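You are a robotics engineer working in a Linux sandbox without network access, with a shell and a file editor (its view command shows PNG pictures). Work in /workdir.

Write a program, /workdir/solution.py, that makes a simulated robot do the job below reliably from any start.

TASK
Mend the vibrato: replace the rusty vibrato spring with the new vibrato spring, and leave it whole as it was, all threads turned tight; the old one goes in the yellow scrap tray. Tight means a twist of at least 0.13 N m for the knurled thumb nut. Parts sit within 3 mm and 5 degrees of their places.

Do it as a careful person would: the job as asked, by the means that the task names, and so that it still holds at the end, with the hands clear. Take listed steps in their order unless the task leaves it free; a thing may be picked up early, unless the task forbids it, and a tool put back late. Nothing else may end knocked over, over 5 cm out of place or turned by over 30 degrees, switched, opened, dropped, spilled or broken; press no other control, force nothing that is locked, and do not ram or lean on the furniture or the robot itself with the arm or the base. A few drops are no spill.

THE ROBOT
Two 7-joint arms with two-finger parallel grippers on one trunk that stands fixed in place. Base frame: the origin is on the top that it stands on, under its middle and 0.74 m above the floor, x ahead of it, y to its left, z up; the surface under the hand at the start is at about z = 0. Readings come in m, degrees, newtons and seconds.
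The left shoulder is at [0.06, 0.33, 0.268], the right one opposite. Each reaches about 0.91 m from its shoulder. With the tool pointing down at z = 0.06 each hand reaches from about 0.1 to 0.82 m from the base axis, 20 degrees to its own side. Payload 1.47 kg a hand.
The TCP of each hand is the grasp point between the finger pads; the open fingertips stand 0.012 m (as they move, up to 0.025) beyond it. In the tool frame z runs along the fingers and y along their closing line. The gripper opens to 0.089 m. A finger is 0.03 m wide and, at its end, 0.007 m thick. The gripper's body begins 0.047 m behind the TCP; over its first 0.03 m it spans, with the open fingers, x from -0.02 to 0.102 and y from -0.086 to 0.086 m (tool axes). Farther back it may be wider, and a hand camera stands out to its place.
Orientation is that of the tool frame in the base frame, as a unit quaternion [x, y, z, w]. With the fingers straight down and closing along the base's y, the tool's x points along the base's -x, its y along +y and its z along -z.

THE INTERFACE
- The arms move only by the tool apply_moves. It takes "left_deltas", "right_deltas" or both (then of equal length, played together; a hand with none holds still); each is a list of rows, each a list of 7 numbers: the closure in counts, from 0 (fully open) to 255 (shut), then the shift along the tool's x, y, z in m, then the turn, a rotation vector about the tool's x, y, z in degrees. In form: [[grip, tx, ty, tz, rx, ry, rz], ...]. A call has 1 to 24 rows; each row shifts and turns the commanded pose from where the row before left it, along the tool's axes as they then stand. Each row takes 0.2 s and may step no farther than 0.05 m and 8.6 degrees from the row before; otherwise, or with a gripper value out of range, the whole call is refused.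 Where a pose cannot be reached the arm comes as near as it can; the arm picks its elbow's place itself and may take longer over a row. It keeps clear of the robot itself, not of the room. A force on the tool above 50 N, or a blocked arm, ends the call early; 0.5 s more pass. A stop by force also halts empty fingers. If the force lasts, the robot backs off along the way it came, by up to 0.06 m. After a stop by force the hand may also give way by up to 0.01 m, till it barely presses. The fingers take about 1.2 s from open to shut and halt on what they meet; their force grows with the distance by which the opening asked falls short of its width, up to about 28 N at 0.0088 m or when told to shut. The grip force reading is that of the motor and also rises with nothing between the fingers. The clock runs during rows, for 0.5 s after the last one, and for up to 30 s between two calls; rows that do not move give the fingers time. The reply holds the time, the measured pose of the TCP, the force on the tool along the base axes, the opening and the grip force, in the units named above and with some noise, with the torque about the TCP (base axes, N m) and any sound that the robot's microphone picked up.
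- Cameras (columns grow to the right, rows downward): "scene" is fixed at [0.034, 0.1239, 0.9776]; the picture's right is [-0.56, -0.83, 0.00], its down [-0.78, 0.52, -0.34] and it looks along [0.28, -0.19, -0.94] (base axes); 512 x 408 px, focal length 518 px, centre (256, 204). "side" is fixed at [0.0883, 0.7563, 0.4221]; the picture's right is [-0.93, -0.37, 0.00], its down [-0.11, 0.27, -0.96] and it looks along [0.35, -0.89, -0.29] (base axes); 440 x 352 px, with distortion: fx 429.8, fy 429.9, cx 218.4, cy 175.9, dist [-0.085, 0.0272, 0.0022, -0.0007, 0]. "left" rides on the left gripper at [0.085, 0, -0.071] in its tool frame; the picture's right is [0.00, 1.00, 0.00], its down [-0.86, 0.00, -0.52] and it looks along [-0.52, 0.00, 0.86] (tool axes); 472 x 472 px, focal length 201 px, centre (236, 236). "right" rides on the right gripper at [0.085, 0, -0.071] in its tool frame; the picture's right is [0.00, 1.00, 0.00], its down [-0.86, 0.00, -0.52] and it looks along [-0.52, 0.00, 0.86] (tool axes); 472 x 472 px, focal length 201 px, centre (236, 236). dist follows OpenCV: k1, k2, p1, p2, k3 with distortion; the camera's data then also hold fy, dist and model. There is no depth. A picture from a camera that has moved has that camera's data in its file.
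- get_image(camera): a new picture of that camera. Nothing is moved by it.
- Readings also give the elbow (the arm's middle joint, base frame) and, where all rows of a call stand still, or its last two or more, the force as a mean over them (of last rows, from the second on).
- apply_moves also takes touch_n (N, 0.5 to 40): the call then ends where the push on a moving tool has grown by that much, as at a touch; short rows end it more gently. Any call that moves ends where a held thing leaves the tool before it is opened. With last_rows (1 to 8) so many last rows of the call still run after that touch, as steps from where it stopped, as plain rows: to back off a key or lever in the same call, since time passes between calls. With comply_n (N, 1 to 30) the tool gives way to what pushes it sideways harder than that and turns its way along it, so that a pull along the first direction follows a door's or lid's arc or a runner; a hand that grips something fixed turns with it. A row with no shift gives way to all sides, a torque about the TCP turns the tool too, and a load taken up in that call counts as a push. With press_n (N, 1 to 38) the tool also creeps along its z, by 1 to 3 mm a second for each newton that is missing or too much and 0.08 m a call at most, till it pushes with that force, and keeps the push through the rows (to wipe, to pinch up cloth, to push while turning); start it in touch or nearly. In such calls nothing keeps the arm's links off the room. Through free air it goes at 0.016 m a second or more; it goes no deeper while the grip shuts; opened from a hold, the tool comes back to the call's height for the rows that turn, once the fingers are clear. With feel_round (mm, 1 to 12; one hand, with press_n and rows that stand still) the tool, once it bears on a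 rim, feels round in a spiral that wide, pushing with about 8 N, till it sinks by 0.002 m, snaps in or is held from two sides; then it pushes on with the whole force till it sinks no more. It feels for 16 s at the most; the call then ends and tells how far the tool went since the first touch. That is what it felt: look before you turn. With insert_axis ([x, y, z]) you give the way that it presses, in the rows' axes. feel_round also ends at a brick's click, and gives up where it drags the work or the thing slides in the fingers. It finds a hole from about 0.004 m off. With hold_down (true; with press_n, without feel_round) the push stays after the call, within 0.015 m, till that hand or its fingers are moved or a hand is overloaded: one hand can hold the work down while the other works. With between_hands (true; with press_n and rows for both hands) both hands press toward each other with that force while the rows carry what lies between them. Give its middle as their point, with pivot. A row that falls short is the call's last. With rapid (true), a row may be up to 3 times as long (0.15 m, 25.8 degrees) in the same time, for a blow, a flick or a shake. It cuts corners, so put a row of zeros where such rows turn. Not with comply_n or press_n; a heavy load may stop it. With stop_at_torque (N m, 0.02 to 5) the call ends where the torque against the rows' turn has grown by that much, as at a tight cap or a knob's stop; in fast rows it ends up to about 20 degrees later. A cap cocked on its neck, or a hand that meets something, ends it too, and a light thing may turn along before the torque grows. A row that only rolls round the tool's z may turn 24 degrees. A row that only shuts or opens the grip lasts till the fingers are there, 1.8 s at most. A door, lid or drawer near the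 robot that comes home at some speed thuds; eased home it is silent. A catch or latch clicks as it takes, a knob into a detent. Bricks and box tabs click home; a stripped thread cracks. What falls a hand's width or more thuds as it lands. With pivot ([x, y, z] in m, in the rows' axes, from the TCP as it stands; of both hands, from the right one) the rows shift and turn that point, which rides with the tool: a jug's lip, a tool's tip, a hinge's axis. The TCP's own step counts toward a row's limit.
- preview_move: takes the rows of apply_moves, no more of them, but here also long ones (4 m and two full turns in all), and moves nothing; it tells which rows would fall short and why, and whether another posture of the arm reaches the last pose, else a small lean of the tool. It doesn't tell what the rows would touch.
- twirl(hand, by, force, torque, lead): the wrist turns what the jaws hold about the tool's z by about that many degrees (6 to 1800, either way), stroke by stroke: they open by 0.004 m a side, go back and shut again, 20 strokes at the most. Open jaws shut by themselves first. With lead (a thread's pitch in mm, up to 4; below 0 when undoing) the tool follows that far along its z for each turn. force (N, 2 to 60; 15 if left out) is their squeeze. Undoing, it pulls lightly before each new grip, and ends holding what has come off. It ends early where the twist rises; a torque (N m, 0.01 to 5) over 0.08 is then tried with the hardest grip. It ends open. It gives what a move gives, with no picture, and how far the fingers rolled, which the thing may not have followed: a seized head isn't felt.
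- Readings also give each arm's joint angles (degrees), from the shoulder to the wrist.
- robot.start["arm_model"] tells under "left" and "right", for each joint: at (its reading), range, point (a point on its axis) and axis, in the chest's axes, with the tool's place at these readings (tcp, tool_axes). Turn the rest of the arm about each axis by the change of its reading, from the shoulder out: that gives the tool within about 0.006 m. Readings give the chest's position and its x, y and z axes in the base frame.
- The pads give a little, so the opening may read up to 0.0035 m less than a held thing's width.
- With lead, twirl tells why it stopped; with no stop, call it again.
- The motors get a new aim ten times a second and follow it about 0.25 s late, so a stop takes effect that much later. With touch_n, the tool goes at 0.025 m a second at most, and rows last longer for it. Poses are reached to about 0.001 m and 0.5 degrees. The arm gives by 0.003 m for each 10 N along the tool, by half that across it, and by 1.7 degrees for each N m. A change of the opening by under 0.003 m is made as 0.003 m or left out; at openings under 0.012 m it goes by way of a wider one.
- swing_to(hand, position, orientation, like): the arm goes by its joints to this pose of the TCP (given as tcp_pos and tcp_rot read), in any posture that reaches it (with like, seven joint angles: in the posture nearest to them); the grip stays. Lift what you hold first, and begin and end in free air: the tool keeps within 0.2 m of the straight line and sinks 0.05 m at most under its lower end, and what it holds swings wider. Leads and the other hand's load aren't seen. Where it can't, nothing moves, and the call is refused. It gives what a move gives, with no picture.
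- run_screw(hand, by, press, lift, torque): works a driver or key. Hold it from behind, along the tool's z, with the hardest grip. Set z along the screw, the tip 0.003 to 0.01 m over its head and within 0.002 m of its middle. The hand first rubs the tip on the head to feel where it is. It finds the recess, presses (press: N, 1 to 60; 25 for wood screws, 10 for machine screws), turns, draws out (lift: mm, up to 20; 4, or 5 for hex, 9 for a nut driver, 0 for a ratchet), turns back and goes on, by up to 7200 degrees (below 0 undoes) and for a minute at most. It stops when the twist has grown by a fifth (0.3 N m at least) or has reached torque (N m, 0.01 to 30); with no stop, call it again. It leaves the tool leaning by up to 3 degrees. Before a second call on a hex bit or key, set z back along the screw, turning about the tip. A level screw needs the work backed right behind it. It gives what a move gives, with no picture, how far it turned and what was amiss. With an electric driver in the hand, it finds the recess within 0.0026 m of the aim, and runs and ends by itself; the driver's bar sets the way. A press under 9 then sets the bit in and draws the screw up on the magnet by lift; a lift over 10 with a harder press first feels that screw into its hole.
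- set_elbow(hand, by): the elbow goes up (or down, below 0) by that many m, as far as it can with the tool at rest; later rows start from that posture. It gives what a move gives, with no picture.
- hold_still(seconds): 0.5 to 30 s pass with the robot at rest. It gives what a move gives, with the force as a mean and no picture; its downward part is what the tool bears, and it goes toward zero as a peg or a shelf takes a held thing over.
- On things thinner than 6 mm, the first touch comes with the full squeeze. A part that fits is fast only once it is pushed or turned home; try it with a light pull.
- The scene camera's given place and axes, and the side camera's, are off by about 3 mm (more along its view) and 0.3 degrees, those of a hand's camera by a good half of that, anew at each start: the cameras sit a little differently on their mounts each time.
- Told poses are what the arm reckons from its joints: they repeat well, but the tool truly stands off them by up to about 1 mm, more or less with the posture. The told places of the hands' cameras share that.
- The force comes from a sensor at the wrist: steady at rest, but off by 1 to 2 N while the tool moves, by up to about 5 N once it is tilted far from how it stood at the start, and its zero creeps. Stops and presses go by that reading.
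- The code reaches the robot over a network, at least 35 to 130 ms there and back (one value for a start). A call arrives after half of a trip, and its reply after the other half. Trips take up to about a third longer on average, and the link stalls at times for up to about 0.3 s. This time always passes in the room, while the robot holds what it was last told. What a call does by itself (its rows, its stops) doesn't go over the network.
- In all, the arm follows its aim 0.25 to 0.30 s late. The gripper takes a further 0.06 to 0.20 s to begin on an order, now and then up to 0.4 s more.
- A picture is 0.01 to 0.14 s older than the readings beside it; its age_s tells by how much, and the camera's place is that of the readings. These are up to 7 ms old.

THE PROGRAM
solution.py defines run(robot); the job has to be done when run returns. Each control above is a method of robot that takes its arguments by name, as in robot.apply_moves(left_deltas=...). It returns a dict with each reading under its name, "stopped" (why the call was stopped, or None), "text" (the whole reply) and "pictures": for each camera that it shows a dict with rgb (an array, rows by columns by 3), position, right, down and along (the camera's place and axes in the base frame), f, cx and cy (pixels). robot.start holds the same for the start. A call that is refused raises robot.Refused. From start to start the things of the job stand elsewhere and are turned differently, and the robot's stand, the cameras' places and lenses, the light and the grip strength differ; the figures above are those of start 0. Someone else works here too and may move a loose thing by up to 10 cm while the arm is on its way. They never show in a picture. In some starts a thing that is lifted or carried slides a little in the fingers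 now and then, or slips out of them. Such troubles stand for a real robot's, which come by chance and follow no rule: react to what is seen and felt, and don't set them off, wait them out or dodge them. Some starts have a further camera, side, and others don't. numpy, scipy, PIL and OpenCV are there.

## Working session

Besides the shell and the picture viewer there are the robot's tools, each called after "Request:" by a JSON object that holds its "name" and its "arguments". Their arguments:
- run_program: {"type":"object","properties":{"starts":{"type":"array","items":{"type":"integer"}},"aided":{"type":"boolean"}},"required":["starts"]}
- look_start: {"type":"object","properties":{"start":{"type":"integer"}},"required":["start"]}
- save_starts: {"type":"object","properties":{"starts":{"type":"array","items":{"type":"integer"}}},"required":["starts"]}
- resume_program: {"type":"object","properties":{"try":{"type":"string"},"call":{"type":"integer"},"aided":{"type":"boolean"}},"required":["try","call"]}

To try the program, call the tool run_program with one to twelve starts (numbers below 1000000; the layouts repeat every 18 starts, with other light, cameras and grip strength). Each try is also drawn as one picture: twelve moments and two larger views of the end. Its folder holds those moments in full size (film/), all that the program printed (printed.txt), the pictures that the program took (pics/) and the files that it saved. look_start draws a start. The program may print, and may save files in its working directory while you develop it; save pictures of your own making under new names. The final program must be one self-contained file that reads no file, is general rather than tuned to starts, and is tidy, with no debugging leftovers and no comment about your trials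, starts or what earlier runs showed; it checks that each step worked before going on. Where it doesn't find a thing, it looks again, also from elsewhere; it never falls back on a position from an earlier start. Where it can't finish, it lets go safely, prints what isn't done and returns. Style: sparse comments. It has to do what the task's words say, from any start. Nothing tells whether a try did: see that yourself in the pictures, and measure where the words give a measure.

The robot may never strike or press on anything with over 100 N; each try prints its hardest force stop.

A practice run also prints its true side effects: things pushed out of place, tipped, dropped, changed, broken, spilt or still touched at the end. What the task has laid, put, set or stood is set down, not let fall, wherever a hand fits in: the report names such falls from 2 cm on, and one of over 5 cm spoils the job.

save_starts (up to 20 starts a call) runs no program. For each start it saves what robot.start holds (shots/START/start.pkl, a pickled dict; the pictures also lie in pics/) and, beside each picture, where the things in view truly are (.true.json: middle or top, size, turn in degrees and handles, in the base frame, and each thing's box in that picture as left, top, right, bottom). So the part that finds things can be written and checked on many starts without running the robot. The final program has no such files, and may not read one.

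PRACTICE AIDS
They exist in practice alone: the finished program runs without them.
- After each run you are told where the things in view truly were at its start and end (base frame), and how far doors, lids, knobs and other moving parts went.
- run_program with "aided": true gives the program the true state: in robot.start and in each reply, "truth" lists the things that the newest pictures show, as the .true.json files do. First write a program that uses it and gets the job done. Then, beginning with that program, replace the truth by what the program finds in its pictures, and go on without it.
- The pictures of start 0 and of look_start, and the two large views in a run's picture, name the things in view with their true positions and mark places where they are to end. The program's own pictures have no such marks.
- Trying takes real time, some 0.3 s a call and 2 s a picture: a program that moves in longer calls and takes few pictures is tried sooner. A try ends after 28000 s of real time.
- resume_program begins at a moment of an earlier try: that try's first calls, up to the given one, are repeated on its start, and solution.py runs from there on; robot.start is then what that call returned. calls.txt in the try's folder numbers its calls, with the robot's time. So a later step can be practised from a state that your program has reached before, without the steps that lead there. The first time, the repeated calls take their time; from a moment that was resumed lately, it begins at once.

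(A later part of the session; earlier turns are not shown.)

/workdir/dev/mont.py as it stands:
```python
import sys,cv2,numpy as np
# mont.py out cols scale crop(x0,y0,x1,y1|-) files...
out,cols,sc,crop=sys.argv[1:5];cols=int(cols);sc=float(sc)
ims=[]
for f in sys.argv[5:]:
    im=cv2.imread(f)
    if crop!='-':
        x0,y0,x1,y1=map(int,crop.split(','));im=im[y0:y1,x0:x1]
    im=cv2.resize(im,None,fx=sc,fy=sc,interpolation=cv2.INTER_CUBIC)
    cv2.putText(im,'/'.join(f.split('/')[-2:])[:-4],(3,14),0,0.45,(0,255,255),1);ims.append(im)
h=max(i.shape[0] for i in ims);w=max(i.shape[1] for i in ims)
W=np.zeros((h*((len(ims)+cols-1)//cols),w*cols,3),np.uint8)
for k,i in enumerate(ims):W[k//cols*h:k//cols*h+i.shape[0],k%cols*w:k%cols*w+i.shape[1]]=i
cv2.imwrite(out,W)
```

```bash
cd /workdir; ls runs; ls runs/010_start5 runs/010_start5/pics | head -150; cat runs/010_start5/log.txt | cut -c1-220 | head -200
```

```text
002_start0
003_start0
004_start0
005_start0
006_start0
007_start0
008_start0
009_start1
009_start10
009_start13
009_start14
009_start15
009_start16
009_start17
009_start2
009_start3
009_start4
009_start5
009_start8
010_start1
010_start11
010_start14
010_start16
010_start2
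010_start3
010_start4
010_start5
010_start6
010_start7
010_start8
010_start9
runs/010_start5:
a2_done.pkl
a2_done.png
a2_far.pkl
a2_far.png
a2_grip.pkl
a2_grip.png
a2_in.pkl
a2_in.png
a2_over.pkl
a2_over.png
a2_pre.pkl
a2_pre.png
a2_see.pkl
a2_see.png
a_grip.pkl
a_grip.png
a_low.pkl
a_low.png
a_park.pkl
a_park.png
a_see.pkl
a_see.png
a_up.pkl
a_up.png
calls.txt
end.pkl
end.png
film
film.png
log.txt
n2_far.pkl
n2_far.png
n2_grip.pkl
n2_grip.png
n2_in.pkl
n2_in.png
n2_over.pkl
n2_over.png
n2_pre.pkl
n2_pre.png
n2_see.pkl
n2_see.png
n3_0.pkl
n3_0.png
n3_1.pkl
n3_1.png
n3_2.pkl
n3_2.png
n_low.pkl
n_low.png
n_off.pkl
n_off.png
n_park.pkl
n_park.png
n_up.pkl
n_up.png
o_grip.pkl
o_grip.png
o_low.pkl
o_low.png
o_park.pkl
o_park.png
o_see.pkl
o_see.png
o_up.pkl
o_up.png
pics
printed.txt
s_done.pkl
s_done.png
s_far.pkl
s_far.png
s_grip.pkl
s_grip.png
s_in.pkl
s_in.png
s_over.pkl
s_over.png
s_pre.pkl
s_pre.png
s_see.pkl
s_see.png
s_up.pkl
s_up.png
scene1.pkl
scene1.png
scene2.pkl
scene2.png
solution.py
t_see.pkl
t_see.png
w2_done.pkl
w2_done.png
w2_far.pkl
w2_far.png
w2_grip.pkl
w2_grip.png
w2_in.pkl
w2_in.png
w2_over.pkl
w2_over.png
w2_pre.pkl
w2_pre.png
w2_see.pkl
w2_see.png
w_grip.pkl
w_grip.png
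w_low.pkl
w_low.png
w_park.pkl
w_park.png
w_see.pkl
w_see.png
w_up.pkl
w_up.png

runs/010_start5/pics:
000_left.json
000_left.png
000_right.json
000_right.png
000_scene.json
000_scene.png
000_side.json
000_side.png
014_left.json
014_left.png
016_left.json
016_left.png
020_left.json
020_left.png
025_left.json
025_left.png
028_left.json
028_left.png
034_left.json
034_left.png
037_left.json
037_left.png
040_left.json
040_left.png
045_left.json
045_left.png
049_left.json
049_left.png
052_left.json
052_left.png
054_left.json
054_left.png
r 2.1 swing | p [ 0.3399 -0.3001  0.2805] F [0.1, -0.3, -0.1] op 0.0888 0.0 J [19, -40, -10, 142, -6, 77, -76]  
l 4.1 swing | p [0.3402 0.3002 0.2802] F [0.4, -0.4, 0.1] op 0.0888 0.1 J [19, -40, -10, 142, -6, 77, -76]  
l 6.3 go [0.282 0.08  0.15 ] | p [0.2807 0.08   0.1501] F [0.0, -0.3, 0.1] op 0.0404 0.0 J [33, -21, 15, 150, 7, 49, -47]  
l 7.1 go [0.282 0.08  0.115] | p [0.2811 0.08   0.1146] F [0.1, 0.3, -0.8] op 0.0404 0.0 J [33, -16, 15, 153, 6, 42, -46]  
l 7.9 go [0.282  0.08   0.1005] | p [0.2818 0.0804 0.1001] F [0.1, 0.0, -0.1] op 0.0404 0.1 J [32, -14, 16, 154, 6, 39, -46]  
l 8.7 go [0.282  0.08   0.1005] | p [0.2818 0.0803 0.1002] F [0.3, 0.0, 0.0] op 0.0404 0.1 J [32, -14, 16, 154, 6, 39, -46]  
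l 74.2 twirl | p [0.2815 0.081  0.1027] F [0.2, 0.0, 0.2] op 0.0319 0.0 J [-7, -23, 57, 152, 29, 45, 175]  ['fingers rolled: -960.0', 'strokes: 6']
l 147.2 twirl | p [0.282  0.0809 0.1044] F [-0.2, 0.0, 0.3] op 0.0319 0.1 J [-6, -23, 55, 152, 29, 45, 175]  ['fingers rolled: -900.0', 'strokes: 6']
l 192.1 twirl | p [0.2814 0.0806 0.1154] F [0.0, 0.0, 0.0] op 0.0208 27.9 J [-12, -31, 61, 151, 37, 51, 169] it has come off its thread and is still held ['fingers rolled: -540.0', 'strokes: 4', 'stopped: it has come off
  TRUTH n_off knurled thumb nut [0.281, 0.08, 0.09] 150.0 2 in tool [-0.  -0.3 25.4]
l 192.9 go [0.2814 0.0806 0.125 ] | p [0.2816 0.0808 0.1251] F [0.2, -0.2, 0.1] op 0.0208 27.7 J [-12, -33, 60, 150, 36, 53, 170]  
  TRUTH n_up knurled thumb nut [0.282, 0.081, 0.1] 150.0 1 in tool [-0.3  0.3 25.1]
l 200.0 go [0.327 0.27  0.12 ] | p [0.3274 0.2702 0.1193] F [0.4, -0.3, -0.1] op 0.0208 27.9 J [22, -30, -10, 164, -7, 46, -71]  
l 201.0 go [0.3271 0.2701 0.05  ] | p [0.327  0.2705 0.0494] F [0.1, 0.0, -0.2] op 0.0208 27.9 J [23, -16, -12, 168, -7, 27, -72]  
  TRUTH n_low knurled thumb nut [0.327, 0.271, 0.025] -90.0 1 in tool [-0.5  0.  24.4]
l 202.8 go [0.327 0.27  0.03 ] | p [0.3272 0.2696 0.0422] F [0.4, -0.4, 1.0] op 0.0208 27.5 J [23, -14, -12, 168, -7, 25, -72] stopped in row 6 (left hand): the force on the tool changed by as much as was asked; the c 
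l 204.0 grip 0.036 | p [0.3271 0.2696 0.0421] F [0.4, 0.0, 0.3] op 0.0364 0.0 J [23, -14, -12, 168, -7, 25, -72]  
l 204.8 go [0.3272 0.2696 0.06  ] | p [0.3276 0.2702 0.0607] F [0.2, 0.0, 0.2] op 0.0364 0.0 J [22, -18, -12, 167, -7, 30, -72]  
  TRUTH n_park knurled thumb nut [0.327, 0.27, 0.018] -90.0 0 in tool [ 0.1  0.7 42.7]
l 205.9 go [0.3273 0.2698 0.125 ] | p [0.3267 0.27   0.1251] F [0.5, -0.5, 0.2] op 0.0364 0.0 J [22, -32, -10, 163, -7, 47, -71]  
l 207.6 go [0.282 0.08  0.125] | p [0.2828 0.0799 0.1253] F [0.2, 0.1, 0.3] op 0.0364 0.1 J [38, -17, 9, 152, 4, 44, -45]  
  TRUTH w_see fibre washer [0.282, 0.08, 0.073] -90.0 0 in tool [ 0.1  0.8 52.3]
l 208.5 go [0.282 0.08  0.093] | p [0.2825 0.0802 0.0927] F [-0.1, 0.4, -0.3] op 0.0364 0.1 J [38, -12, 10, 154, 3, 37, -44]  
l 209.3 go [0.282 0.08  0.093] | p [0.2824 0.0802 0.0927] F [0.4, 0.1, 0.5] op 0.036 0.1 J [38, -12, 10, 155, 3, 37, -44]  
l 210.1 go [0.282 0.08  0.093] | p [0.2824 0.0804 0.0935] F [0.3, -0.1, 0.1] op 0.0364 0.2 J [38, -12, 10, 154, 3, 37, -44]  
l 210.9 go [0.282 0.08  0.093] | p [0.282  0.0791 0.0926] F [0.3, -0.1, 0.2] op 0.036 0.1 J [38, -12, 10, 154, 3, 37, -44]  
l 212.3 grip 0.016 | p [0.282  0.079  0.0927] F [0.4, -0.2, 0.6] op 0.0256 24.3 J [38, -12, 10, 154, 3, 37, -44]  
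  TRUTH w_grip fibre washer [0.282, 0.08, 0.073] -90.0 0 in tool [-1.   0.  19.7]
l 213.6 go [0.282  0.0797 0.12  ] | p [0.282  0.0794 0.1202] F [0.1, -0.2, 0.3] op 0.0256 23.7 J [38, -16, 10, 153, 4, 43, -45]  
  TRUTH w_up fibre washer [0.282, 0.08, 0.1] -90.0 0 in tool [-0.6  0.  20.2]
l 216.1 go [0.272 0.26  0.12 ] | p [0.2723 0.2599 0.12  ] F [0.2, -0.4, 0.2] op 0.0256 23.6 J [24, -45, -7, 172, -6, 53, -67]  
l 217.1 go [0.2721 0.26   0.07  ] | p [0.2716 0.26   0.0706] F [0.1, 0.0, 0.1] op 0.0256 24.1 J [23, -35, -7, 176, -7, 38, -67]  
  TRUTH w_low fibre washer [0.272, 0.261, 0.05] -90.0 0 in tool [-1.  -0.4 20.6]
l 218.0 go [0.272 0.26  0.052] | p [0.2719 0.2601 0.0523] F [0.5, -0.2, 0.3] op 0.0256 23.6 J [23, -30, -8, 177, -7, 32, -67]  
l 220.1 go [0.272 0.26  0.039] | p [0.2725 0.2597 0.0417] F [0.6, -0.2, 0.9] op 0.0256 23.7 J [23, -26, -8, 177, -7, 28, -67] stopped in row 7 (left hand): the force on the tool changed by as much as was asked; the c 
l 221.3 grip 0.038 | p [0.2725 0.2597 0.0416] F [0.3, -0.4, 0.5] op 0.0376 0.0 J [23, -26, -8, 177, -7, 28, -67]  
l 222.9 go [0.2725 0.2597 0.065 ] | p [0.2717 0.2598 0.0649] F [0.2, -0.3, 0.0] op 0.0376 0.0 J [23, -33, -8, 177, -7, 36, -67]  
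  TRUTH w_park fibre washer [0.273, 0.261, 0.022] -90.0 0 in tool [-1.2 -1.3 42.9]
l 224.0 go [0.2723 0.2597 0.125 ] | p [0.2709 0.2602 0.1246] F [0.3, -0.1, 0.5] op 0.0379 0.1 J [24, -47, -7, 172, -6, 54, -67]  
l 225.7 go [0.282 0.08  0.12 ] | p [0.2817 0.0798 0.1198] F [0.1, -0.2, 0.4] op 0.0376 0.1 J [38, -16, 9, 153, 4, 43, -44]  
  TRUTH a_see vibrato arm [0.282, 0.124, 0.066] -90.0 0 in tool [-44.2  -0.   53.8]
l 226.6 go [0.282 0.08  0.087] | p [0.2818 0.0803 0.0867] F [0.2, 0.2, 0.1] op 0.0379 0.0 J [38, -11, 10, 155, 3, 36, -44]  
l 228.0 grip 0 | p [0.2818 0.0803 0.0867] F [0.2, -0.1, 0.2] op 0.0221 28.0 J [38, -11, 10, 155, 3, 36, -44]  
  TRUTH a_grip vibrato arm [0.282, 0.124, 0.066] -90.0 0 in tool [-43.7   0.   20.7]
l 230.1 go [0.2819 0.0801 0.12  ] | p [0.2823 0.0806 0.1201] F [0.0, -0.4, 0.2] op 0.0221 28.0 J [38, -16, 9, 153, 4, 43, -45]  
  TRUTH a_up vibrato arm [0.282, 0.124, 0.099] -90.0 0 in tool [-43.4   0.5  21.1]
l 232.6 go [0.392 0.235 0.12 ] | p [0.3912 0.235  0.1189] F [0.2, -0.1, -0.2] op 0.0221 27.9 J [24, -14, -9, 151, -3, 42, -71]  
l 234.4 go [0.3918 0.235  0.05  ] | p [0.3918 0.2358 0.0495] F [0.3, -0.2, -0.3] op 0.0221 27.4 J [25, -2, -9, 154, 0, 27, -73]  
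  TRUTH a_low vibrato arm [0.392, 0.279, 0.029] -90.0 0 in tool [-43.2   0.   20.5]
l 236.7 go [0.392 0.235 0.03 ] | p [0.3926 0.2355 0.0377] F [0.4, -0.2, 0.7] op 0.0221 27.8 J [25, 0, -9, 154, 0, 25, -74] stopped in row 8 (left hand): the force on the tool changed by as much as was asked; the c 
l 237.9 grip 0.038 | p [0.3926 0.2355 0.0376] F [0.3, -0.2, 0.3] op 0.0376 0.1 J [25, 0, -9, 154, 0, 25, -74]  
l 238.7 go [0.3926 0.2355 0.065 ] | p [0.3912 0.2357 0.0652] F [0.1, -0.3, 0.4] op 0.0376 0.0 J [24, -5, -9, 154, -1, 31, -73]  
  TRUTH a_park vibrato arm [0.393, 0.279, 0.017] -90.0 0 in tool [-43.3  -1.6  48.2]
l 240.0 go [0.3922 0.2356 0.15  ] | p [0.392  0.2356 0.1507] F [0.2, 0.0, 0.4] op 0.0376 0.2 J [24, -18, -8, 148, -3, 49, -71]  
l 241.2 go [0.36 0.3  0.22] | p [0.3597 0.2999 0.2204] F [0.2, 0.0, 0.6] op 0.0376 0.0 J [19, -34, -12, 148, -7, 65, -77]  
r 244.8 go [0.282 0.08  0.16 ] | p [0.2816 0.0787 0.1595] F [0.0, 0.0, 0.3] op 0.0336 0.2 J [36, 4, 25, 124, -2, 51, -26]  
r 245.8 go [0.282 0.08  0.115] | p [0.2813 0.0795 0.1147] F [-0.3, 0.0, 0.2] op 0.0336 0.0 J [37, 9, 25, 127, -5, 45, -24]  
  TRUTH o_see rusty vibrato spring [0.281, 0.08, 0.049] -90.0 0 in tool [ 0.6 -0.2 65.7]
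r 247.7 go [0.281 0.08  0.072] | p [0.2813 0.0801 0.0718] F [0.0, 0.1, 0.1] op 0.0336 0.0 J [38, 14, 23, 128, -9, 38, -21]  
r 249.1 grip 0 | p [0.2813 0.0801 0.0717] F [-0.1, 0.0, -0.3] op 0.0221 28.1 J [38, 14, 23, 128, -9, 38, -21]  
  TRUTH o_grip rusty vibrato spring [0.281, 0.08, 0.049] -90.0 0 in tool [-0.1 -0.2 22.7]
r 251.0 go [0.2811 0.08   0.13  ] | p [0.2808 0.0805 0.1307] F [-0.1, 0.2, -0.3] op 0.0221 27.1 J [36, 7, 25, 126, -4, 47, -25]  
  TRUTH o_up rusty vibrato spring [0.281, 0.081, 0.107] -90.0 0 in tool [ 0.5  0.3 23.7]
r 253.0 go [ 0.303 -0.155  0.13 ] | p [ 0.3038 -0.1551  0.1306] F [0.4, 0.8, -0.1] op 0.0221 27.6 J [26, -25, 9, 158, 5, 47, -58]  
  TRUTH t_see yellow scrap tray [0.303, -0.155, 0.024] -90.0 0 in tool [  0.1  -0.5 106.6]
r 254.1 go [ 0.303 -0.155  0.07 ] | p [ 0.3031 -0.1552  0.0702] F [0.1, 0.1, 0.0] op 0.0221 28.1 J [26, -15, 10, 162, 5, 32, -58]  
  TRUTH o_low rusty vibrato spring [0.303, -0.155, 0.047] -90.0 0 in tool [ 0.2 -0.  23.2]
r 257.0 go [ 0.303 -0.155  0.04 ] | p [ 0.3034 -0.1548  0.0518] F [-0.2, 0.3, 0.6] op 0.0221 28.4 J [25, -11, 10, 163, 4, 27, -57] stopped in row 11 (right hand): the force on the tool changed by as much as was asked; th
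r 258.2 grip 0.034 | p [ 0.3033 -0.1548  0.0517] F [0.1, 0.4, 0.3] op 0.034 0.0 J [25, -11, 10, 163, 4, 27, -57]  
r 259.2 go [ 0.3034 -0.1548  0.1   ] | p [ 0.3029 -0.1549  0.1   ] F [0.6, 0.1, -0.3] op 0.034 0.1 J [26, -21, 10, 161, 5, 39, -57]  
  TRUTH o_park rusty vibrato spring [0.303, -0.154, 0.029] -90.0 0 in tool [ 1.1 -0.5 71. ]
r 260.5 go [ 0.3033 -0.1548  0.2   ] | p [ 0.3032 -0.1548  0.2004] F [-0.1, 0.1, -0.1] op 0.034 0.0 J [27, -33, 8, 151, 5, 61, -58]  
r 261.8 go [ 0.336 -0.076  0.15 ] | p [ 0.3357 -0.0754  0.1494] F [-0.6, 0.3, -0.2] op 0.034 0.0 J [27, -12, 14, 143, 4, 48, -50]  
  TRUTH s_far new vibrato spring [0.336, -0.076, 0.025] 45.0 0 in tool [ -0.6  -0.1 124.4]
r 262.8 go [ 0.336 -0.076  0.085] | p [ 0.3355 -0.076   0.0852] F [-0.2, -0.1, 0.1] op 0.034 0.0 J [27, -3, 15, 147, 1, 36, -48]  
  TRUTH s_see new vibrato spring [0.336, -0.076, 0.025] 45.0 0 in tool [ 0.1  0.4 60.2]
r 263.7 go [ 0.336 -0.076  0.048] | p [ 0.3357 -0.0757  0.0482] F [0.1, -0.1, -0.3] op 0.034 0.0 J [27, 2, 15, 148, -1, 28, -46]  
r 264.9 grip 0 | p [ 0.3356 -0.0758  0.0481] F [0.0, -0.1, 0.0] op 0.0211 28.1 J [27, 2, 15, 148, -1, 28, -46]  
  TRUTH s_grip new vibrato spring [0.335, -0.076, 0.025] 45.0 0 in tool [-0.2 -0.6 23.1]
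r 266.2 go [ 0.3359 -0.0759  0.13  ] | p [ 0.3354 -0.0761  0.13  ] F [0.0, 0.1, 0.1] op 0.0211 27.7 J [27, -10, 15, 144, 3, 44, -50]  
  TRUTH s_up new vibrato spring [0.335, -0.076, 0.107] 45.0 0 in tool [ 0.1 -0.4 23. ]
r 268.0 go [0.282 0.08  0.13 ] | p [0.2811 0.0803 0.1298] F [-0.1, -0.1, -0.3] op 0.0211 28.1 J [36, 7, 26, 126, -4, 47, -25]  
  TRUTH s_over new vibrato spring [0.281, 0.08, 0.106] 45.0 0 in tool [-0.3 -0.1 23.8]
r 269.3 go [0.2817 0.0801 0.1   ] | p [0.2817 0.0797 0.1003] F [0.1, 0.1, -0.3] op 0.0211 27.8 J [36, 10, 25, 127, -6, 42, -23]  
r 270.1 go [0.282 0.08  0.085] | p [0.2818 0.0798 0.0845] F [0.0, 0.0, -0.1] op 0.0211 28.0 J [36, 13, 25, 128, -8, 40, -22]  
r 270.9 go [0.282 0.08  0.085] | p [0.2819 0.0798 0.0848] F [0.0, 0.3, -0.2] op 0.0211 27.4 J [36, 12, 25, 128, -8, 40, -22]  
  TRUTH s_pre new vibrato spring [0.282, 0.08, 0.061] 45.0 0 in tool [ 0.2  0.1 23.8]
r 273.3 go [0.282 0.08  0.069] | p [0.2822 0.0801 0.072 ] F [-0.1, 0.1, 0.7] op 0.0211 27.9 J [37, 14, 24, 128, -9, 38, -21] stopped in row 8 (right hand): the force on the tool changed by as much as was asked; the  
  TRUTH s_in new vibrato spring [0.282, 0.08, 0.049] 45.0 0 in tool [-0.1 -0.2 23. ]
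r 274.6 grip 0.034 | p [0.2822 0.0801 0.072 ] F [-0.2, -0.1, 0.2] op 0.0336 0.1 J [37, 14, 24, 128, -9, 38, -21]  
r 275.6 go [0.2822 0.0801 0.12  ] | p [0.2821 0.0799 0.1199] F [0.3, 0.3, 0.1] op 0.0336 0.1 J [35, 8, 26, 126, -5, 45, -24]  
  TRUTH s_done new vibrato spring [0.282, 0.08, 0.049] 45.0 0 in tool [ 0.1 -0.3 70.9]
r 276.7 go [0.2822 0.08   0.16  ] | p [0.2815 0.0799 0.16  ] F [-0.1, 0.2, -0.1] op 0.0336 0.1 J [35, 4, 26, 124, -2, 52, -26]  
r 279.3 go [ 0.34 -0.3   0.25] | p [ 0.3402 -0.3009  0.2493] F [0.3, 0.3, 0.0] op 0.0336 0.0 J [16, -39, -8, 147, -5, 72, -78]  
l 280.5 go [0.392 0.235 0.15 ] | p [0.3918 0.2341 0.1493] F [0.6, -0.3, 0.4] op 0.0376 0.0 J [24, -17, -8, 148, -3, 49, -71]  
  TRUTH a2_far vibrato arm [0.393, 0.279, 0.017] -90.0 0 in tool [-44.5  -1.3 132.4]
l 281.8 go [0.393 0.236 0.065] | p [0.3928 0.2356 0.0646] F [0.3, -0.4, 0.7] op 0.0376 0.1 J [24, -5, -9, 153, -1, 31, -73]  
  TRUTH a2_see vibrato arm [0.393, 0.279, 0.017] -90.0 0 in tool [-43.3  -0.2  47.7]
l 282.7 go [0.393 0.236 0.038] | p [0.3929 0.2357 0.0372] F [0.0, -0.5, 0.4] op 0.0376 0.1 J [24, 0, -8, 154, 0, 25, -74]  
l 283.5 go [0.393 0.236 0.038] | p [0.3929 0.2358 0.0375] F [0.1, -0.6, 0.5] op 0.0376 0.1 J [24, 0, -8, 154, 0, 25, -74]  
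l 284.3 go [0.393 0.236 0.038] | p [0.3933 0.2369 0.0387] F [0.5, -0.3, 0.3] op 0.0376 0.1 J [24, 0, -9, 154, 0, 25, -74]  
l 285.1 go [0.393 0.236 0.038] | p [0.393  0.2357 0.0378] F [0.2, -0.4, 0.2] op 0.0376 0.1 J [24, 0, -8, 154, 0, 25, -74]  
l 286.5 grip 0 | p [0.393  0.2357 0.0377] F [0.4, -0.3, 0.4] op 0.0221 28.0 J [24, 0, -8, 154, 0, 25, -74]  
  TRUTH a2_grip vibrato arm [0.393, 0.279, 0.017] -90.0 0 in tool [-43.3   0.2  20.7]
l 287.8 go [0.393  0.2359 0.125 ] | p [0.392  0.2356 0.125 ] F [0.4, -0.3, -0.1] op 0.0221 27.4 J [23, -14, -8, 150, -3, 44, -72]  
l 289.4 go [0.282 0.08  0.125] | p [0.2818 0.0797 0.1249] F [0.3, -0.2, 0.2] op 0.0221 27.8 J [37, -17, 11, 152, 4, 44, -45]  
  TRUTH a2_over vibrato arm [0.282, 0.123, 0.104] -90.0 0 in tool [-43.3   0.   21. ]
l 290.3 go [0.282 0.08  0.113] | p [0.2825 0.0805 0.1128] F [0.3, 0.0, 0.0] op 0.0221 27.6 J [37, -15, 11, 153, 4, 41, -45]  
l 291.1 go [0.282 0.08  0.113] | p [0.2817 0.0794 0.1128] F [0.4, -0.3, 0.1] op 0.0221 27.8 J [37, -15, 11, 153, 4, 41, -45]  
l 291.9 go [0.282 0.08  0.113] | p [0.2818 0.0803 0.1126] F [0.3, -0.2, -0.1] op 0.0221 27.7 J [37, -15, 11, 153, 4, 41, -45]  
  TRUTH a2_pre vibrato arm [0.282, 0.123, 0.092] -90.0 0 in tool [-42.7   0.   20.6]
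l 294.7 go [0.282 0.08  0.084] | p [0.282  0.0802 0.0959] F [0.3, -0.1, -0.1] op 0.0221 28.2 J [37, -12, 11, 154, 4, 38, -45] stopped in row 11 (left hand): the force on the tool changed by as much as was asked; the  
l 312.3 feel | p [0.2809 0.0818 0.0867] F [-8.4, -8.1, 8.8] op 0.0221 28.6 J [36, -11, 11, 155, 5, 36, -46]  ['the left tool went since the first touch: [-0.0011, 0.0019, 0.0]']
, 0.01, 0.0]
right_opening: 0.0336
right_finger_force: 0.0
right_joint angles: [16.8, -39.5, -8.6, 147.0, -5.8, 72.2, -78.1]
right_elbow: [-0.078, -0.38, 0.5271]
left joints allow a turn about the tool's z of: [130.0, -260.0]
the left tool went since the first touch: [-0.0011, 0.0019, 0.0]
chest position: [-0.0, 0.0001, 0.2679]
chest axes: [[1.0, 0.0, 0.0001], [0.0, 1.0, 0.0], [-0.0001, 0.0, 1.0]]
  TRUTH a2_in vibrato arm [0.281, 0.125, 0.066] -90.0 1 in tool [-43.4  -0.2  20.3]
l 314.0 grip 0.038 | p [0.2808 0.0817 0.0868] F [0.3, -0.3, 0.6] op 0.0376 0.0 J [37, -11, 11, 155, 5, 36, -46]  
l 314.8 go [0.2809 0.0818 0.125 ] | p [0.283  0.0868 0.1203] F [0.3, -0.1, 0.5] op 0.0376 0.0 J [36, -17, 11, 154, 4, 43, -46]  
  TRUTH a2_done vibrato arm [0.281, 0.124, 0.066] -90.0 0 in tool [-37.1   2.   54.3]
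l 316.7 go [0.272 0.26  0.125] | p [0.2711 0.2634 0.1227] F [-0.1, -0.2, 0.4] op 0.0376 0.1 J [22, -47, -6, 172, -5, 54, -68]  
  TRUTH w2_far fibre washer [0.271, 0.261, 0.022] -90.0 0 in tool [  2.1   0.1 100.7]
l 317.8 go [0.271 0.261 0.065] | p [0.2704 0.2632 0.0636] F [0.2, -0.3, 0.4] op 0.0376 0.0 J [22, -34, -7, 177, -6, 36, -67]  
  TRUTH w2_see fibre washer [0.271, 0.261, 0.022] -90.0 0 in tool [ 2.4 -0.7 41.6]
l 318.7 go [0.271 0.261 0.042] | p [0.2718 0.263  0.0411] F [0.3, 0.0, 0.6] op 0.0376 0.1 J [22, -26, -7, 178, -7, 28, -67]  
l 319.5 go [0.271 0.261 0.042] | p [0.271  0.2611 0.0412] F [0.1, 0.1, 0.5] op 0.0376 0.1 J [22, -26, -7, 178, -7, 28, -67]  
l 320.3 go [0.271 0.261 0.042] | p [0.2712 0.2612 0.0421] F [0.3, 0.2, 0.6] op 0.0376 0.0 J [22, -26, -7, 178, -7, 28, -67]  
l 321.7 grip 0.016 | p [0.2712 0.2612 0.0422] F [0.4, 0.2, 0.6] op 0.0256 22.9 J [22, -26, -7, 178, -7, 28, -67]  
  TRUTH w2_grip fibre washer [0.271, 0.261, 0.022] -90.0 0 in tool [ 0.3  0.2 20.2]
l 323.0 go [0.2711 0.2611 0.125 ] | p [0.2702 0.2613 0.1248] F [0.5, -0.2, 0.8] op 0.0256 23.8 J [23, -47, -6, 172, -5, 55, -67]  
l 325.4 go [0.282 0.08  0.125] | p [0.2822 0.0805 0.1246] F [0.4, -0.3, 0.5] op 0.0256 23.4 J [37, -17, 10, 153, 4, 44, -45]  
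  TRUTH w2_over fibre washer [0.282, 0.08, 0.104] -91.0 0 in tool [ 0.4  0.3 20.6]
l 327.1 go [0.282 0.08  0.11 ] | p [0.2818 0.0802 0.1102] F [0.2, -0.1, 0.6] op 0.0256 23.5 J [37, -15, 11, 154, 4, 40, -45]  
  TRUTH w2_pre fibre washer [0.282, 0.08, 0.09] -91.0 0 in tool [ 0.1 -0.1 20.2]
l 328.7 go [0.282 0.08  0.09 ] | p [0.2821 0.0798 0.1061] F [0.3, 0.0, 1.2] op 0.0256 23.2 J [37, -14, 11, 154, 4, 40, -45] stopped in row 5 (left hand): the force on the tool changed by as much as was asked; the c 
l 334.3 feel | p [0.2802 0.0819 0.0929] F [0.2, 0.2, 1.3] op 0.0256 23.2 J [37, -13, 11, 155, 4, 36, -45] stopped in row 2 (left hand): it sank and bears again, or is held from two sides; the comm ['the left tool went si
1]
right_elbow: [-0.078, -0.38, 0.5271]
left joints allow a turn about the tool's z of: [140.0, -260.0]
the left tool went since the first touch: [-0.0025, 0.0026, -0.0131]
chest position: [-0.0, 0.0001, 0.2679]
chest axes: [[1.0, 0.0, 0.0], [0.0, 1.0, 0.0], [0.0, 0.0, 1.0]]
stopped in row 2 (left hand): it sank and bears again, or is held from two sides; the commanded pose is now the measured one
  TRUTH w2_in fibre washer [0.28, 0.081, 0.073] -90.0 0 in tool [ 0.7  0.3 19.9]
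l 335.8 grip 0.038 | p [0.2802 0.0818 0.0928] F [0.4, 0.1, 0.7] op 0.0379 0.0 J [37, -13, 11, 155, 4, 36, -45]  
l 336.6 go [0.2802 0.0819 0.125 ] | p [0.2798 0.0813 0.1253] F [0.4, -0.1, 0.8] op 0.0379 0.1 J [37, -18, 11, 153, 4, 44, -45]  
  TRUTH w2_done fibre washer [0.28, 0.081, 0.073] -90.0 0 in tool [ 0.3  0.1 52.3]
l 338.3 go [0.327 0.27  0.125] | p [0.3268 0.2702 0.1249] F [0.3, 0.0, 0.4] op 0.0379 0.2 J [21, -31, -9, 163, -6, 47, -72]  
  TRUTH n2_far knurled thumb nut [0.326, 0.27, 0.018] -90.0 0 in tool [  0.1   1.  106.9]
l 339.4 go [0.326 0.27  0.065] | p [0.3266 0.27   0.065 ] F [0.2, 0.0, 0.7] op 0.0379 0.0 J [21, -20, -10, 167, -7, 32, -72]  
  TRUTH n2_see knurled thumb nut [0.326, 0.27, 0.018] -90.0 0 in tool [ 0.1  0.7 47. ]
l 340.3 go [0.326 0.27  0.039] | p [0.3254 0.2702 0.0389] F [0.2, 0.1, 0.6] op 0.0379 0.1 J [22, -13, -11, 168, -6, 24, -72]  
l 341.1 go [0.326 0.27  0.039] | p [0.3263 0.2701 0.0391] F [0.2, -0.1, 0.7] op 0.0379 0.1 J [22, -13, -11, 168, -6, 24, -72]  
l 342.5 grip 0 | p [0.3263 0.2699 0.0391] F [0.1, 0.3, 0.6] op 0.0208 28.1 J [22, -13, -11, 168, -6, 24, -72]  
  TRUTH n2_grip knurled thumb nut [0.327, 0.27, 0.018] -90.0 0 in tool [-0.1 -0.6 21.1]
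l 343.8 go [0.3261 0.27   0.13  ] | p [0.3267 0.2696 0.1301] F [0.3, 0.0, 0.1] op 0.0208 28.0 J [21, -32, -9, 163, -7, 49, -72]  
l 346.2 go [0.282 0.08  0.13 ] | p [0.283  0.0803 0.1298] F [0.1, 0.1, 0.0] op 0.0208 28.0 J [37, -17, 10, 152, 4, 45, -45]  
  TRUTH n2_over knurled thumb nut [0.283, 0.081, 0.108] -90.0 1 in tool [-0.6 -0.1 21.8]
l 347.8 go [0.282 0.08  0.116] | p [0.2826 0.0801 0.1163] F [0.0, -0.4, 0.0] op 0.0208 27.8 J [37, -15, 11, 153, 4, 42, -45]  
l 348.6 go [0.282 0.08  0.116] | p [0.2826 0.0802 0.1163] F [0.1, -0.2, 0.0] op 0.0208 28.7 J [37, -15, 11, 153, 4, 42, -45]  
l 349.5 go [0.282 0.08  0.116] | p [0.2813 0.0794 0.1162] F [0.1, -0.1, -0.1] op 0.0208 27.8 J [37, -16, 11, 153, 4, 42, -45]  
l 350.3 go [0.282 0.08  0.116] | p [0.2825 0.0798 0.1159] F [0.2, -0.3, 0.0] op 0.0208 27.7 J [37, -15, 11, 153, 4, 42, -45]  
  TRUTH n2_pre knurled thumb nut [0.282, 0.08, 0.094] -90.0 1 in tool [-0.2  0.4 21.9]
l 351.9 go [0.282 0.08  0.104] | p [0.2825 0.0799 0.1111] F [0.0, 0.0, 0.9] op 0.0208 28.0 J [37, -15, 11, 154, 4, 40, -45] stopped in row 5 (left hand): the force on the tool changed by as much as was asked; the c 
l 361.2 feel | p [0.2794 0.0809 0.1066] F [0.6, -0.9, 1.0] op 0.0208 27.7 J [37, -15, 11, 154, 4, 40, -44] stopped in row 2 (left hand): it sank and bears again, or is held from two sides; the comm ['the left tool went s
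1]
right_elbow: [-0.078, -0.38, 0.5271]
left joints allow a turn about the tool's z of: [140.0, -260.0]
the left tool went since the first touch: [-0.0031, 0.0012, -0.0044]
chest position: [-0.0, 0.0001, 0.2679]
chest axes: [[1.0, 0.0, 0.0], [0.0, 1.0, 0.0], [0.0, 0.0, 1.0]]
stopped in row 2 (left hand): it sank and bears again, or is held from two sides; the commanded pose is now the measured one
  TRUTH n2_in knurled thumb nut [0.28, 0.081, 0.085] -90.0 0 in tool [-0.1 -0.5 21.6]
l 423.4 twirl | p [0.2804 0.0813 0.1034] F [0.2, 0.2, 0.5] op 0.0319 0.1 J [52, -14, -4, 154, 0, 39, -162]  ['fingers rolled: 1020.0', 'strokes: 7']
  TRUTH n3_0 knurled thumb nut [0.28, 0.081, 0.083] -30.0 0 in tool [ 0.1 -0.1 20.4]
l 484.5 twirl | p [0.2792 0.0814 0.0996] F [0.3, 0.0, 0.1] op 0.0319 0.0 J [50, -13, -1, 154, 0, 39, -162]  ['fingers rolled: 900.0', 'strokes: 6']
  TRUTH n3_1 knurled thumb nut [0.28, 0.081, 0.08] 150.0 0 in tool [-1.3  0.1 19.6]
l 518.2 twirl | p [0.2808 0.0811 0.0995] F [0.5, 0.3, 0.3] op 0.0329 0.2 J [30, -14, 18, 154, 7, 39, -17] the twist at the wrist rose to the torque asked for ['fingers rolled: 258.0', 'strokes: 4', 'stopped: the twist at
  TRUTH n3_2 knurled thumb nut [0.28, 0.081, 0.079] -122.0 0 in tool [-0.3  0.6 20.5]
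l 519.6 go [0.2808 0.0811 0.12  ] | p [0.281  0.0816 0.1203] F [0.2, -0.1, 0.3] op 0.0396 0.0 J [30, -17, 18, 153, 8, 43, -17]  
l 520.7 go [0.2809 0.0813 0.2   ] | p [0.2805 0.0814 0.2006] F [0.1, -0.1, 0.5] op 0.0396 0.1 J [31, -26, 16, 145, 8, 59, -18]  
```

```bash
cd /workdir; for s in 1 2 3 9 4 6 7 8 11 14 16; do echo "== $s"; grep TRUTH runs/010_start$s/log.txt | grep -E "_(off|up|low|grip|over|pre|park) " | awk '{printf "%s:", $2; n=split($0,a,"in tool"); split(a[1],b,"]"); printf "%s%s; ", b[2], a[2]}' | tr -s ' ' ; echo; cat runs/010_start$s/printed.txt | head -8 | cut -c1-150; done
```

```text
== 1
n_off: -39.0 0 [ 0.2 0.1 19.8]; n_up: -39.0 1 [-0.7 -0.1 19.7]; n_low: 112.0 0 [15.1 4.1 32.5]; 
LOST knurled thumb nut n_low
== 2
n_off: -30.0 1 [-0.4 0.4 20.4]; n_up: -30.0 1 [-0.3 0. 20.9]; n_low: 70.0 90 [ 82.6 -53. 32.7]; 
LOST knurled thumb nut n_low
== 3
n_off: -51.0 1 [-0.4 -0.5 20.8]; n_up: -51.0 0 [-0.2 -0.7 23.6]; n_low: 114.0 0 [ 1.4 -0.6 32.1]; 
LOST knurled thumb nut n_low
== 9
n_off: -30.0 0 [-0.3 -0.5 20. ]; n_up: -30.0 0 [-0.2 -0.1 20.7]; n_low: 98.0 0 [ 7.4 1.3 31.7]; 
LOST knurled thumb nut n_low
== 4
n_off: -50.0 1 [ 0.5 0.1 20.4]; n_up: -50.0 1 [ 0.3 -0.5 20.2]; n_low: 90.0 1 [ 0.9 0.1 19.9]; n_park: 90.0 0 [ 0.4 0.6 41.5]; w_grip: -90.0 0 [-0.2 0.3 20.2]; w_up: -90.0 0 [ 0.2 -0.1 20.7]; w_low: -90.0 0 [-0.5 0.2 20.4]; w_park: -92.0 0 [-2.7 0.4 50.4]; a_grip: -90.0 1 [-43. -0.1 20.7]; a_up: -90.0 1 [-43.7 -0.2 20.9]; a_low: -90.0 1 [-43.8 -0.1 20.7]; a_park: -90.0 0 [-43.3 -0.1 48.4]; o_grip: -90.0 0 [-0.2 -0. 23.3]; o_up: -90.0 0 [-0.3 0.6 23.9]; o_low: -90.0 0 [-0.2 -0.3 23.1]; o_park: -90.0 0 [ 0.1 1.5 70.9]; s_grip: -7.0 0 [-2.3 0.7 25.6]; s_up: -7.0 0 [-2.4 0.1 25.9]; s_over: -7.0 1 [-2.4 0.2 26.1]; s_pre: -7.0 0 [-2.1 0.7 26.2]; a2_grip: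 -90.0 0 [-43.3 -0.2 20.7]; a2_over: -90.0 0 [-43.7 0.6 20.8]; a2_pre: -90.0 0 [-43. 0.4 21.5]; w2_grip: -92.0 0 [-0.7 1.2 32.2]; w2_over: -92.0 0 [-181.8 9.5 109.5]; 
feel new vibrato spring 0.006400000000000003
LOST fibre washer w2_over
== 6
n_off: -40.0 0 [ 0. -0.6 21.1]; n_up: -40.0 1 [ 0.1 -0.5 20.3]; n_low: 90.0 1 [-0.7 0.1 21.5]; n_park: 90.0 0 [-0.4 -0.9 41.7]; w_grip: -93.0 0 [-0.8 -0.1 20.5]; w_up: -93.0 0 [-1.2 -0.4 20.4]; w_low: -91.0 0 [-0.9 -0.2 18.7]; w_park: -91.0 20 [-8.8 12. 47.6]; a_grip: -90.0 0 [-42.9 0.4 21.2]; a_up: -90.0 0 [-42.8 0.2 20.8]; a_low: -90.0 1 [-43.5 0.9 24.1]; a_park: -90.0 0 [-42.7 0. 47.3]; o_grip: -90.0 0 [-0.6 -0.1 23.3]; o_up: -90.0 1 [-0.5 0.2 24.1]; o_low: -90.0 0 [-0.4 -0.3 23.8]; o_park: -90.0 0 [ 0.2 -0.2 71.4]; s_grip: 62.0 0 [-0.6 0.1 24.1]; s_up: 62.0 0 [-1.4 0.5 24.7]; s_over: 71.0 0 [-1.3 -0.1 24.6]; s_pre: 71.0 0 [-0.9 -0. 24.4]; a2_grip: -90.0 0 [-42.1 0.1 21.1]; a2_over: -90.0 0 [-41.4 0.5 21.3]; a2_pre: -90.0 0 [-42.3 0.4 20.9]; w2_grip: -84.0 19 [-2.8 8.6 26.8]; w2_over: -84.0 0 [-190.8 28.5 109.9]; 
LOST fibre washer w2_over
== 7
n_off: -30.0 1 [ 0.6 -0.2 21.6]; n_up: -30.0 1 [ 0.3 -0.5 21.5]; n_low: 90.0 0 [ 0.4 0.1 21.1]; n_park: 90.0 0 [ 0.8 -1.1 42.4]; w_grip: -90.0 0 [ 1. 0.6 19.1]; w_up: -90.0 0 [ 0.6 0.4 19.3]; w_low: -90.0 1 [ 1. -0.4 19.3]; w_park: -93.0 0 [-0.1 -2. 42.9]; a_grip: -90.0 0 [-42. 0.3 22. ]; a_up: -90.0 0 [-41.9 0.1 22.1]; a_low: -90.0 0 [-41.9 -0.1 22. ]; a_park: -90.0 0 [-41.9 -0.1 47.8]; o_grip: -90.0 0 [-0.1 0.5 22.7]; o_up: -90.0 0 [-0.2 -0.3 23.2]; o_low: -90.0 1 [-0.4 -0.4 23. ]; o_park: -90.0 0 [-0.9 -0.2 71.2]; s_grip: -14.0 0 [ 0.6 -0.3 23.4]; s_up: -14.0 0 [ 0.3 -0.5 24.1]; s_over: -14.0 0 [ 1.2 -0.3 24.2]; s_pre: -14.0 0 [ 1.2 0.3 24.2]; a2_grip: -90.0 0 [-42.8 0. 20.6]; a2_over: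 -90.0 0 [-43.1 -0.3 20.3]; a2_pre: -90.0 0 [-42.4 0.7 20.5]; w2_grip: -92.0 0 [-0.9 0.4 19.6]; w2_over: -92.0 1 [-1.1 -0.4 20.4]; w2_pre: -92.0 1 [-1.4 0.7 20.7]; n2_grip: 90.0 0 [-0. -0.1 21.1]; n2_over: 90.0 0 [-0.6 -0.2 21.8]; n2_pre: 90.0 0 [-0.9 0.6 21.6]; 
feel new vibrato spring 0.004200000000000009
feel vibrato arm 0.014700000000000005
feel fibre washer 0.012700000000000003
feel knurled thumb nut 0.004100000000000006
the twist at the wrist rose to the torque asked for
== 8
n_off: -30.0 1 [ 0.8 0.3 21. ]; n_up: -30.0 1 [ 1. 0. 20.4]; n_low: 90.0 1 [-0. 0.3 21.2]; n_park: 90.0 0 [ 0.3 0.3 42.5]; w_grip: -90.0 0 [-0.7 0.6 20.4]; w_up: -90.0 0 [-1.3 0.6 20.8]; w_low: -90.0 0 [-0.9 -0.1 20.8]; w_park: -90.0 0 [-0.4 -1.1 43.1]; a_grip: -90.0 0 [-45.1 -0. 20.3]; a_up: -90.0 0 [-44.7 0. 19.9]; a_low: -90.0 0 [-44.5 0.2 20.3]; a_park: -90.0 0 [-43.4 -0.1 47.7]; o_grip: -90.0 0 [-0.6 0. 23.6]; o_up: -90.0 0 [-1.5 0.3 23.4]; o_low: -90.0 0 [-1.1 -0.1 24. ]; o_park: -90.0 0 [-1.1 0.4 70.8]; s_grip: -64.0 0 [ 0.2 0. 23.6]; s_up: -64.0 0 [ 0.5 0.2 24.4]; s_over: -64.0 0 [-0.2 0.3 24.2]; s_pre: -64.0 1 [ 0.2 0.3 23.9]; a2_grip: -90.0 0 [-43.3 0.2 20.4]; a2_over: -90.0 0 [-42.5 -0.3 20.7]; a2_pre: -90.0 0 [-43. -0.3 20.3]; w2_grip: -90.0 0 [-0.1 0.5 19.5]; w2_over: -90.0 0 [ 0.8 0.2 20. ]; w2_pre: -90.0 0 [ 0.5 -0. 19.8]; n2_grip: 90.0 0 [ 0.6 0.2 21. ]; n2_over: 90.0 0 [ 0.1 0.6 21.8]; n2_pre: 90.0 0 [ 0.3 -0. 21.9]; 
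feel vibrato arm 0.021400000000000002
the twist at the wrist rose to the torque asked for
== 11
n_off: -31.0 1 [-0.4 0.4 22.3]; n_up: -31.0 1 [-0.2 -0.4 22.4]; n_low: 90.0 1 [ 0.2 -0.8 22.3]; n_park: 90.0 0 [-0.1 -0.7 41.7]; w_grip: -90.0 0 [-0.2 0.3 20.4]; w_up: -90.0 0 [-0.3 -0.2 20.6]; w_low: -90.0 1 [-0. -0.7 20.5]; w_park: -88.0 0 [ 0.7 -0.6 43.6]; a_grip: -90.0 0 [-43.2 0. 20.6]; a_up: -90.0 0 [-42.7 0.2 20.3]; a_low: -90.0 0 [-43.4 1.1 20.9]; a_park: -90.0 0 [-43. -0.5 48.5]; o_grip: -90.0 0 [ 0.1 -0.3 23.3]; o_up: -90.0 0 [ 0.2 -0.2 24.5]; o_low: -90.0 0 [-0.3 -0.2 23.9]; o_park: -90.0 0 [-0.3 1.3 70.8]; s_grip: -34.0 0 [ 0.1 0. 24.1]; s_up: -34.0 0 [ 0.6 -0.2 23.7]; s_over: -34.0 0 [ 0.3 0.5 24.4]; s_pre: -33.0 0 [ 0.1 1.1 24.8]; a2_grip: -90.0 0 [-42.8 0.5 21.2]; a2_over: -90.0 0 [-43.3 -0.2 21. ]; a2_pre: -90.0 0 [-42.6 0. 20.6]; w2_grip: -85.0 0 [-0.4 0.3 19.9]; w2_over: -85.0 0 [-0.3 -0.1 20.2]; w2_pre: -85.0 0 [ 0.4 0.4 20. ]; n2_grip: 90.0 0 [ 0.1 0.1 21.1]; n2_over: 90.0 0 [ 0.5 -0.2 21. ]; n2_pre: 90.0 0 [ 0.6 -0.1 21.8]; 
the twist at the wrist rose to the torque asked for
== 14
n_off: 89.0 1 [ 0.7 -0.3 21.3]; n_up: 89.0 1 [ 0.3 0.4 21.2]; n_low: -90.0 1 [ 0.6 0.2 21.7]; n_park: -90.0 0 [ 0.7 -0.7 41.6]; w_grip: -90.0 0 [-0.9 0. 20.2]; w_up: -89.0 0 [-0.4 -0.6 20.9]; w_low: -90.0 0 [-0.2 0.3 20.8]; w_park: -83.0 0 [ 0.6 0.5 43.2]; a_grip: -90.0 0 [-42.6 -0.5 21.1]; a_up: -90.0 0 [-42.5 -0.5 21.4]; a_low: -90.0 1 [-42.5 -0.1 21.2]; a_park: -90.0 0 [-43.3 -0.5 48.5]; o_grip: -90.0 0 [ 0.6 0.3 24. ]; o_up: -90.0 0 [ 0. -0. 25.]; o_low: -90.0 0 [ 0.5 0.2 24.4]; o_park: -90.0 0 [ 0.8 0.7 71. ]; s_grip: 41.0 0 [ 0. 0.4 22.9]; s_up: 41.0 0 [-0.5 0.9 22.7]; s_over: 42.0 0 [-0.5 0.7 23.7]; s_pre: 41.0 1 [-0.6 -0. 23.5]; a2_grip: -90.0 0 [-42.9 -0.3 21.1]; a2_over: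 -90.0 0 [-42.9 0.4 20.8]; a2_pre: -90.0 0 [-42.3 0.1 20.9]; w2_grip: -83.0 0 [ 0.2 0.2 20.1]; w2_over: -83.0 0 [-0.2 0.3 20.2]; w2_pre: -83.0 0 [ 0.3 0.3 21. ]; n2_grip: -90.0 0 [ 0.2 -0.4 20.5]; n2_over: -90.0 0 [ 0.1 -0.5 20.6]; n2_pre: -90.0 0 [ 0.7 0.2 21.1]; 
feel vibrato arm 0.02220000000000001
feel knurled thumb nut 0.0023999999999999994
the twist at the wrist rose to the torque asked for
== 16
n_off: -30.0 1 [ 0.2 0.4 20.9]; n_up: -30.0 1 [-0.4 -0.4 20.4]; n_low: 90.0 1 [-0.8 -0.8 21.2]; n_park: 90.0 0 [ 0.4 0.4 42.4]; w_grip: -90.0 0 [-1.2 -0.1 19.9]; w_up: -90.0 0 [-1. -0.1 20.7]; w_low: -90.0 0 [-0.3 0.1 20.2]; w_park: -90.0 0 [-0.3 -0.8 43.1]; a_grip: -90.0 0 [-43.7 -0.1 20.6]; a_up: -90.0 0 [-43.8 0.1 20.5]; a_low: -90.0 0 [-43.2 0.4 20.5]; a_park: -90.0 0 [-43.6 -0.9 47.9]; o_grip: -90.0 0 [ 0.2 -0.5 22.5]; o_up: -90.0 0 [-0.4 -0.6 23. ]; o_low: -90.0 0 [ 0.3 -0.1 23.5]; o_park: -90.0 0 [ 1.3 0.2 70.9]; s_grip: 136.0 0 [-0.3 0.2 22.4]; s_up: 136.0 0 [ 0.4 0.2 22.9]; s_over: 136.0 0 [-0.3 -0.3 22.6]; s_pre: 136.0 0 [ 0.2 -0.1 23. ]; a2_grip: -90.0 0 [-42.9 -0.1 21.2]; a2_over: -90.0 0 [-43.1 -0.1 21.5]; a2_pre: -90.0 0 [-42.7 0.2 20.7]; w2_grip: -90.0 0 [-0.1 0.1 20.4]; w2_over: -90.0 0 [-0.1 -0.1 20.8]; w2_pre: -90.0 0 [-0.2 -0.6 20.9]; n2_grip: 90.0 0 [-0.1 0.1 20.6]; n2_over: 90.0 0 [-0.5 -0.7 21.4]; n2_pre: 90.0 0 [-0.7 -0.4 21.3]; 
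feel vibrato arm 0.0228
feel knurled thumb nut 0.002799999999999997
the twist at the wrist rose to the torque asked for
```

```bash
cd /workdir; python dev/mont.py v.png 4 1.0 - runs/010_start5/{n_up,w_see,a_see,o_see,s_far,s_see,s_over,s_done,a2_see,a2_over,w2_see,n2_see}.png
```

```text
(no output)
```

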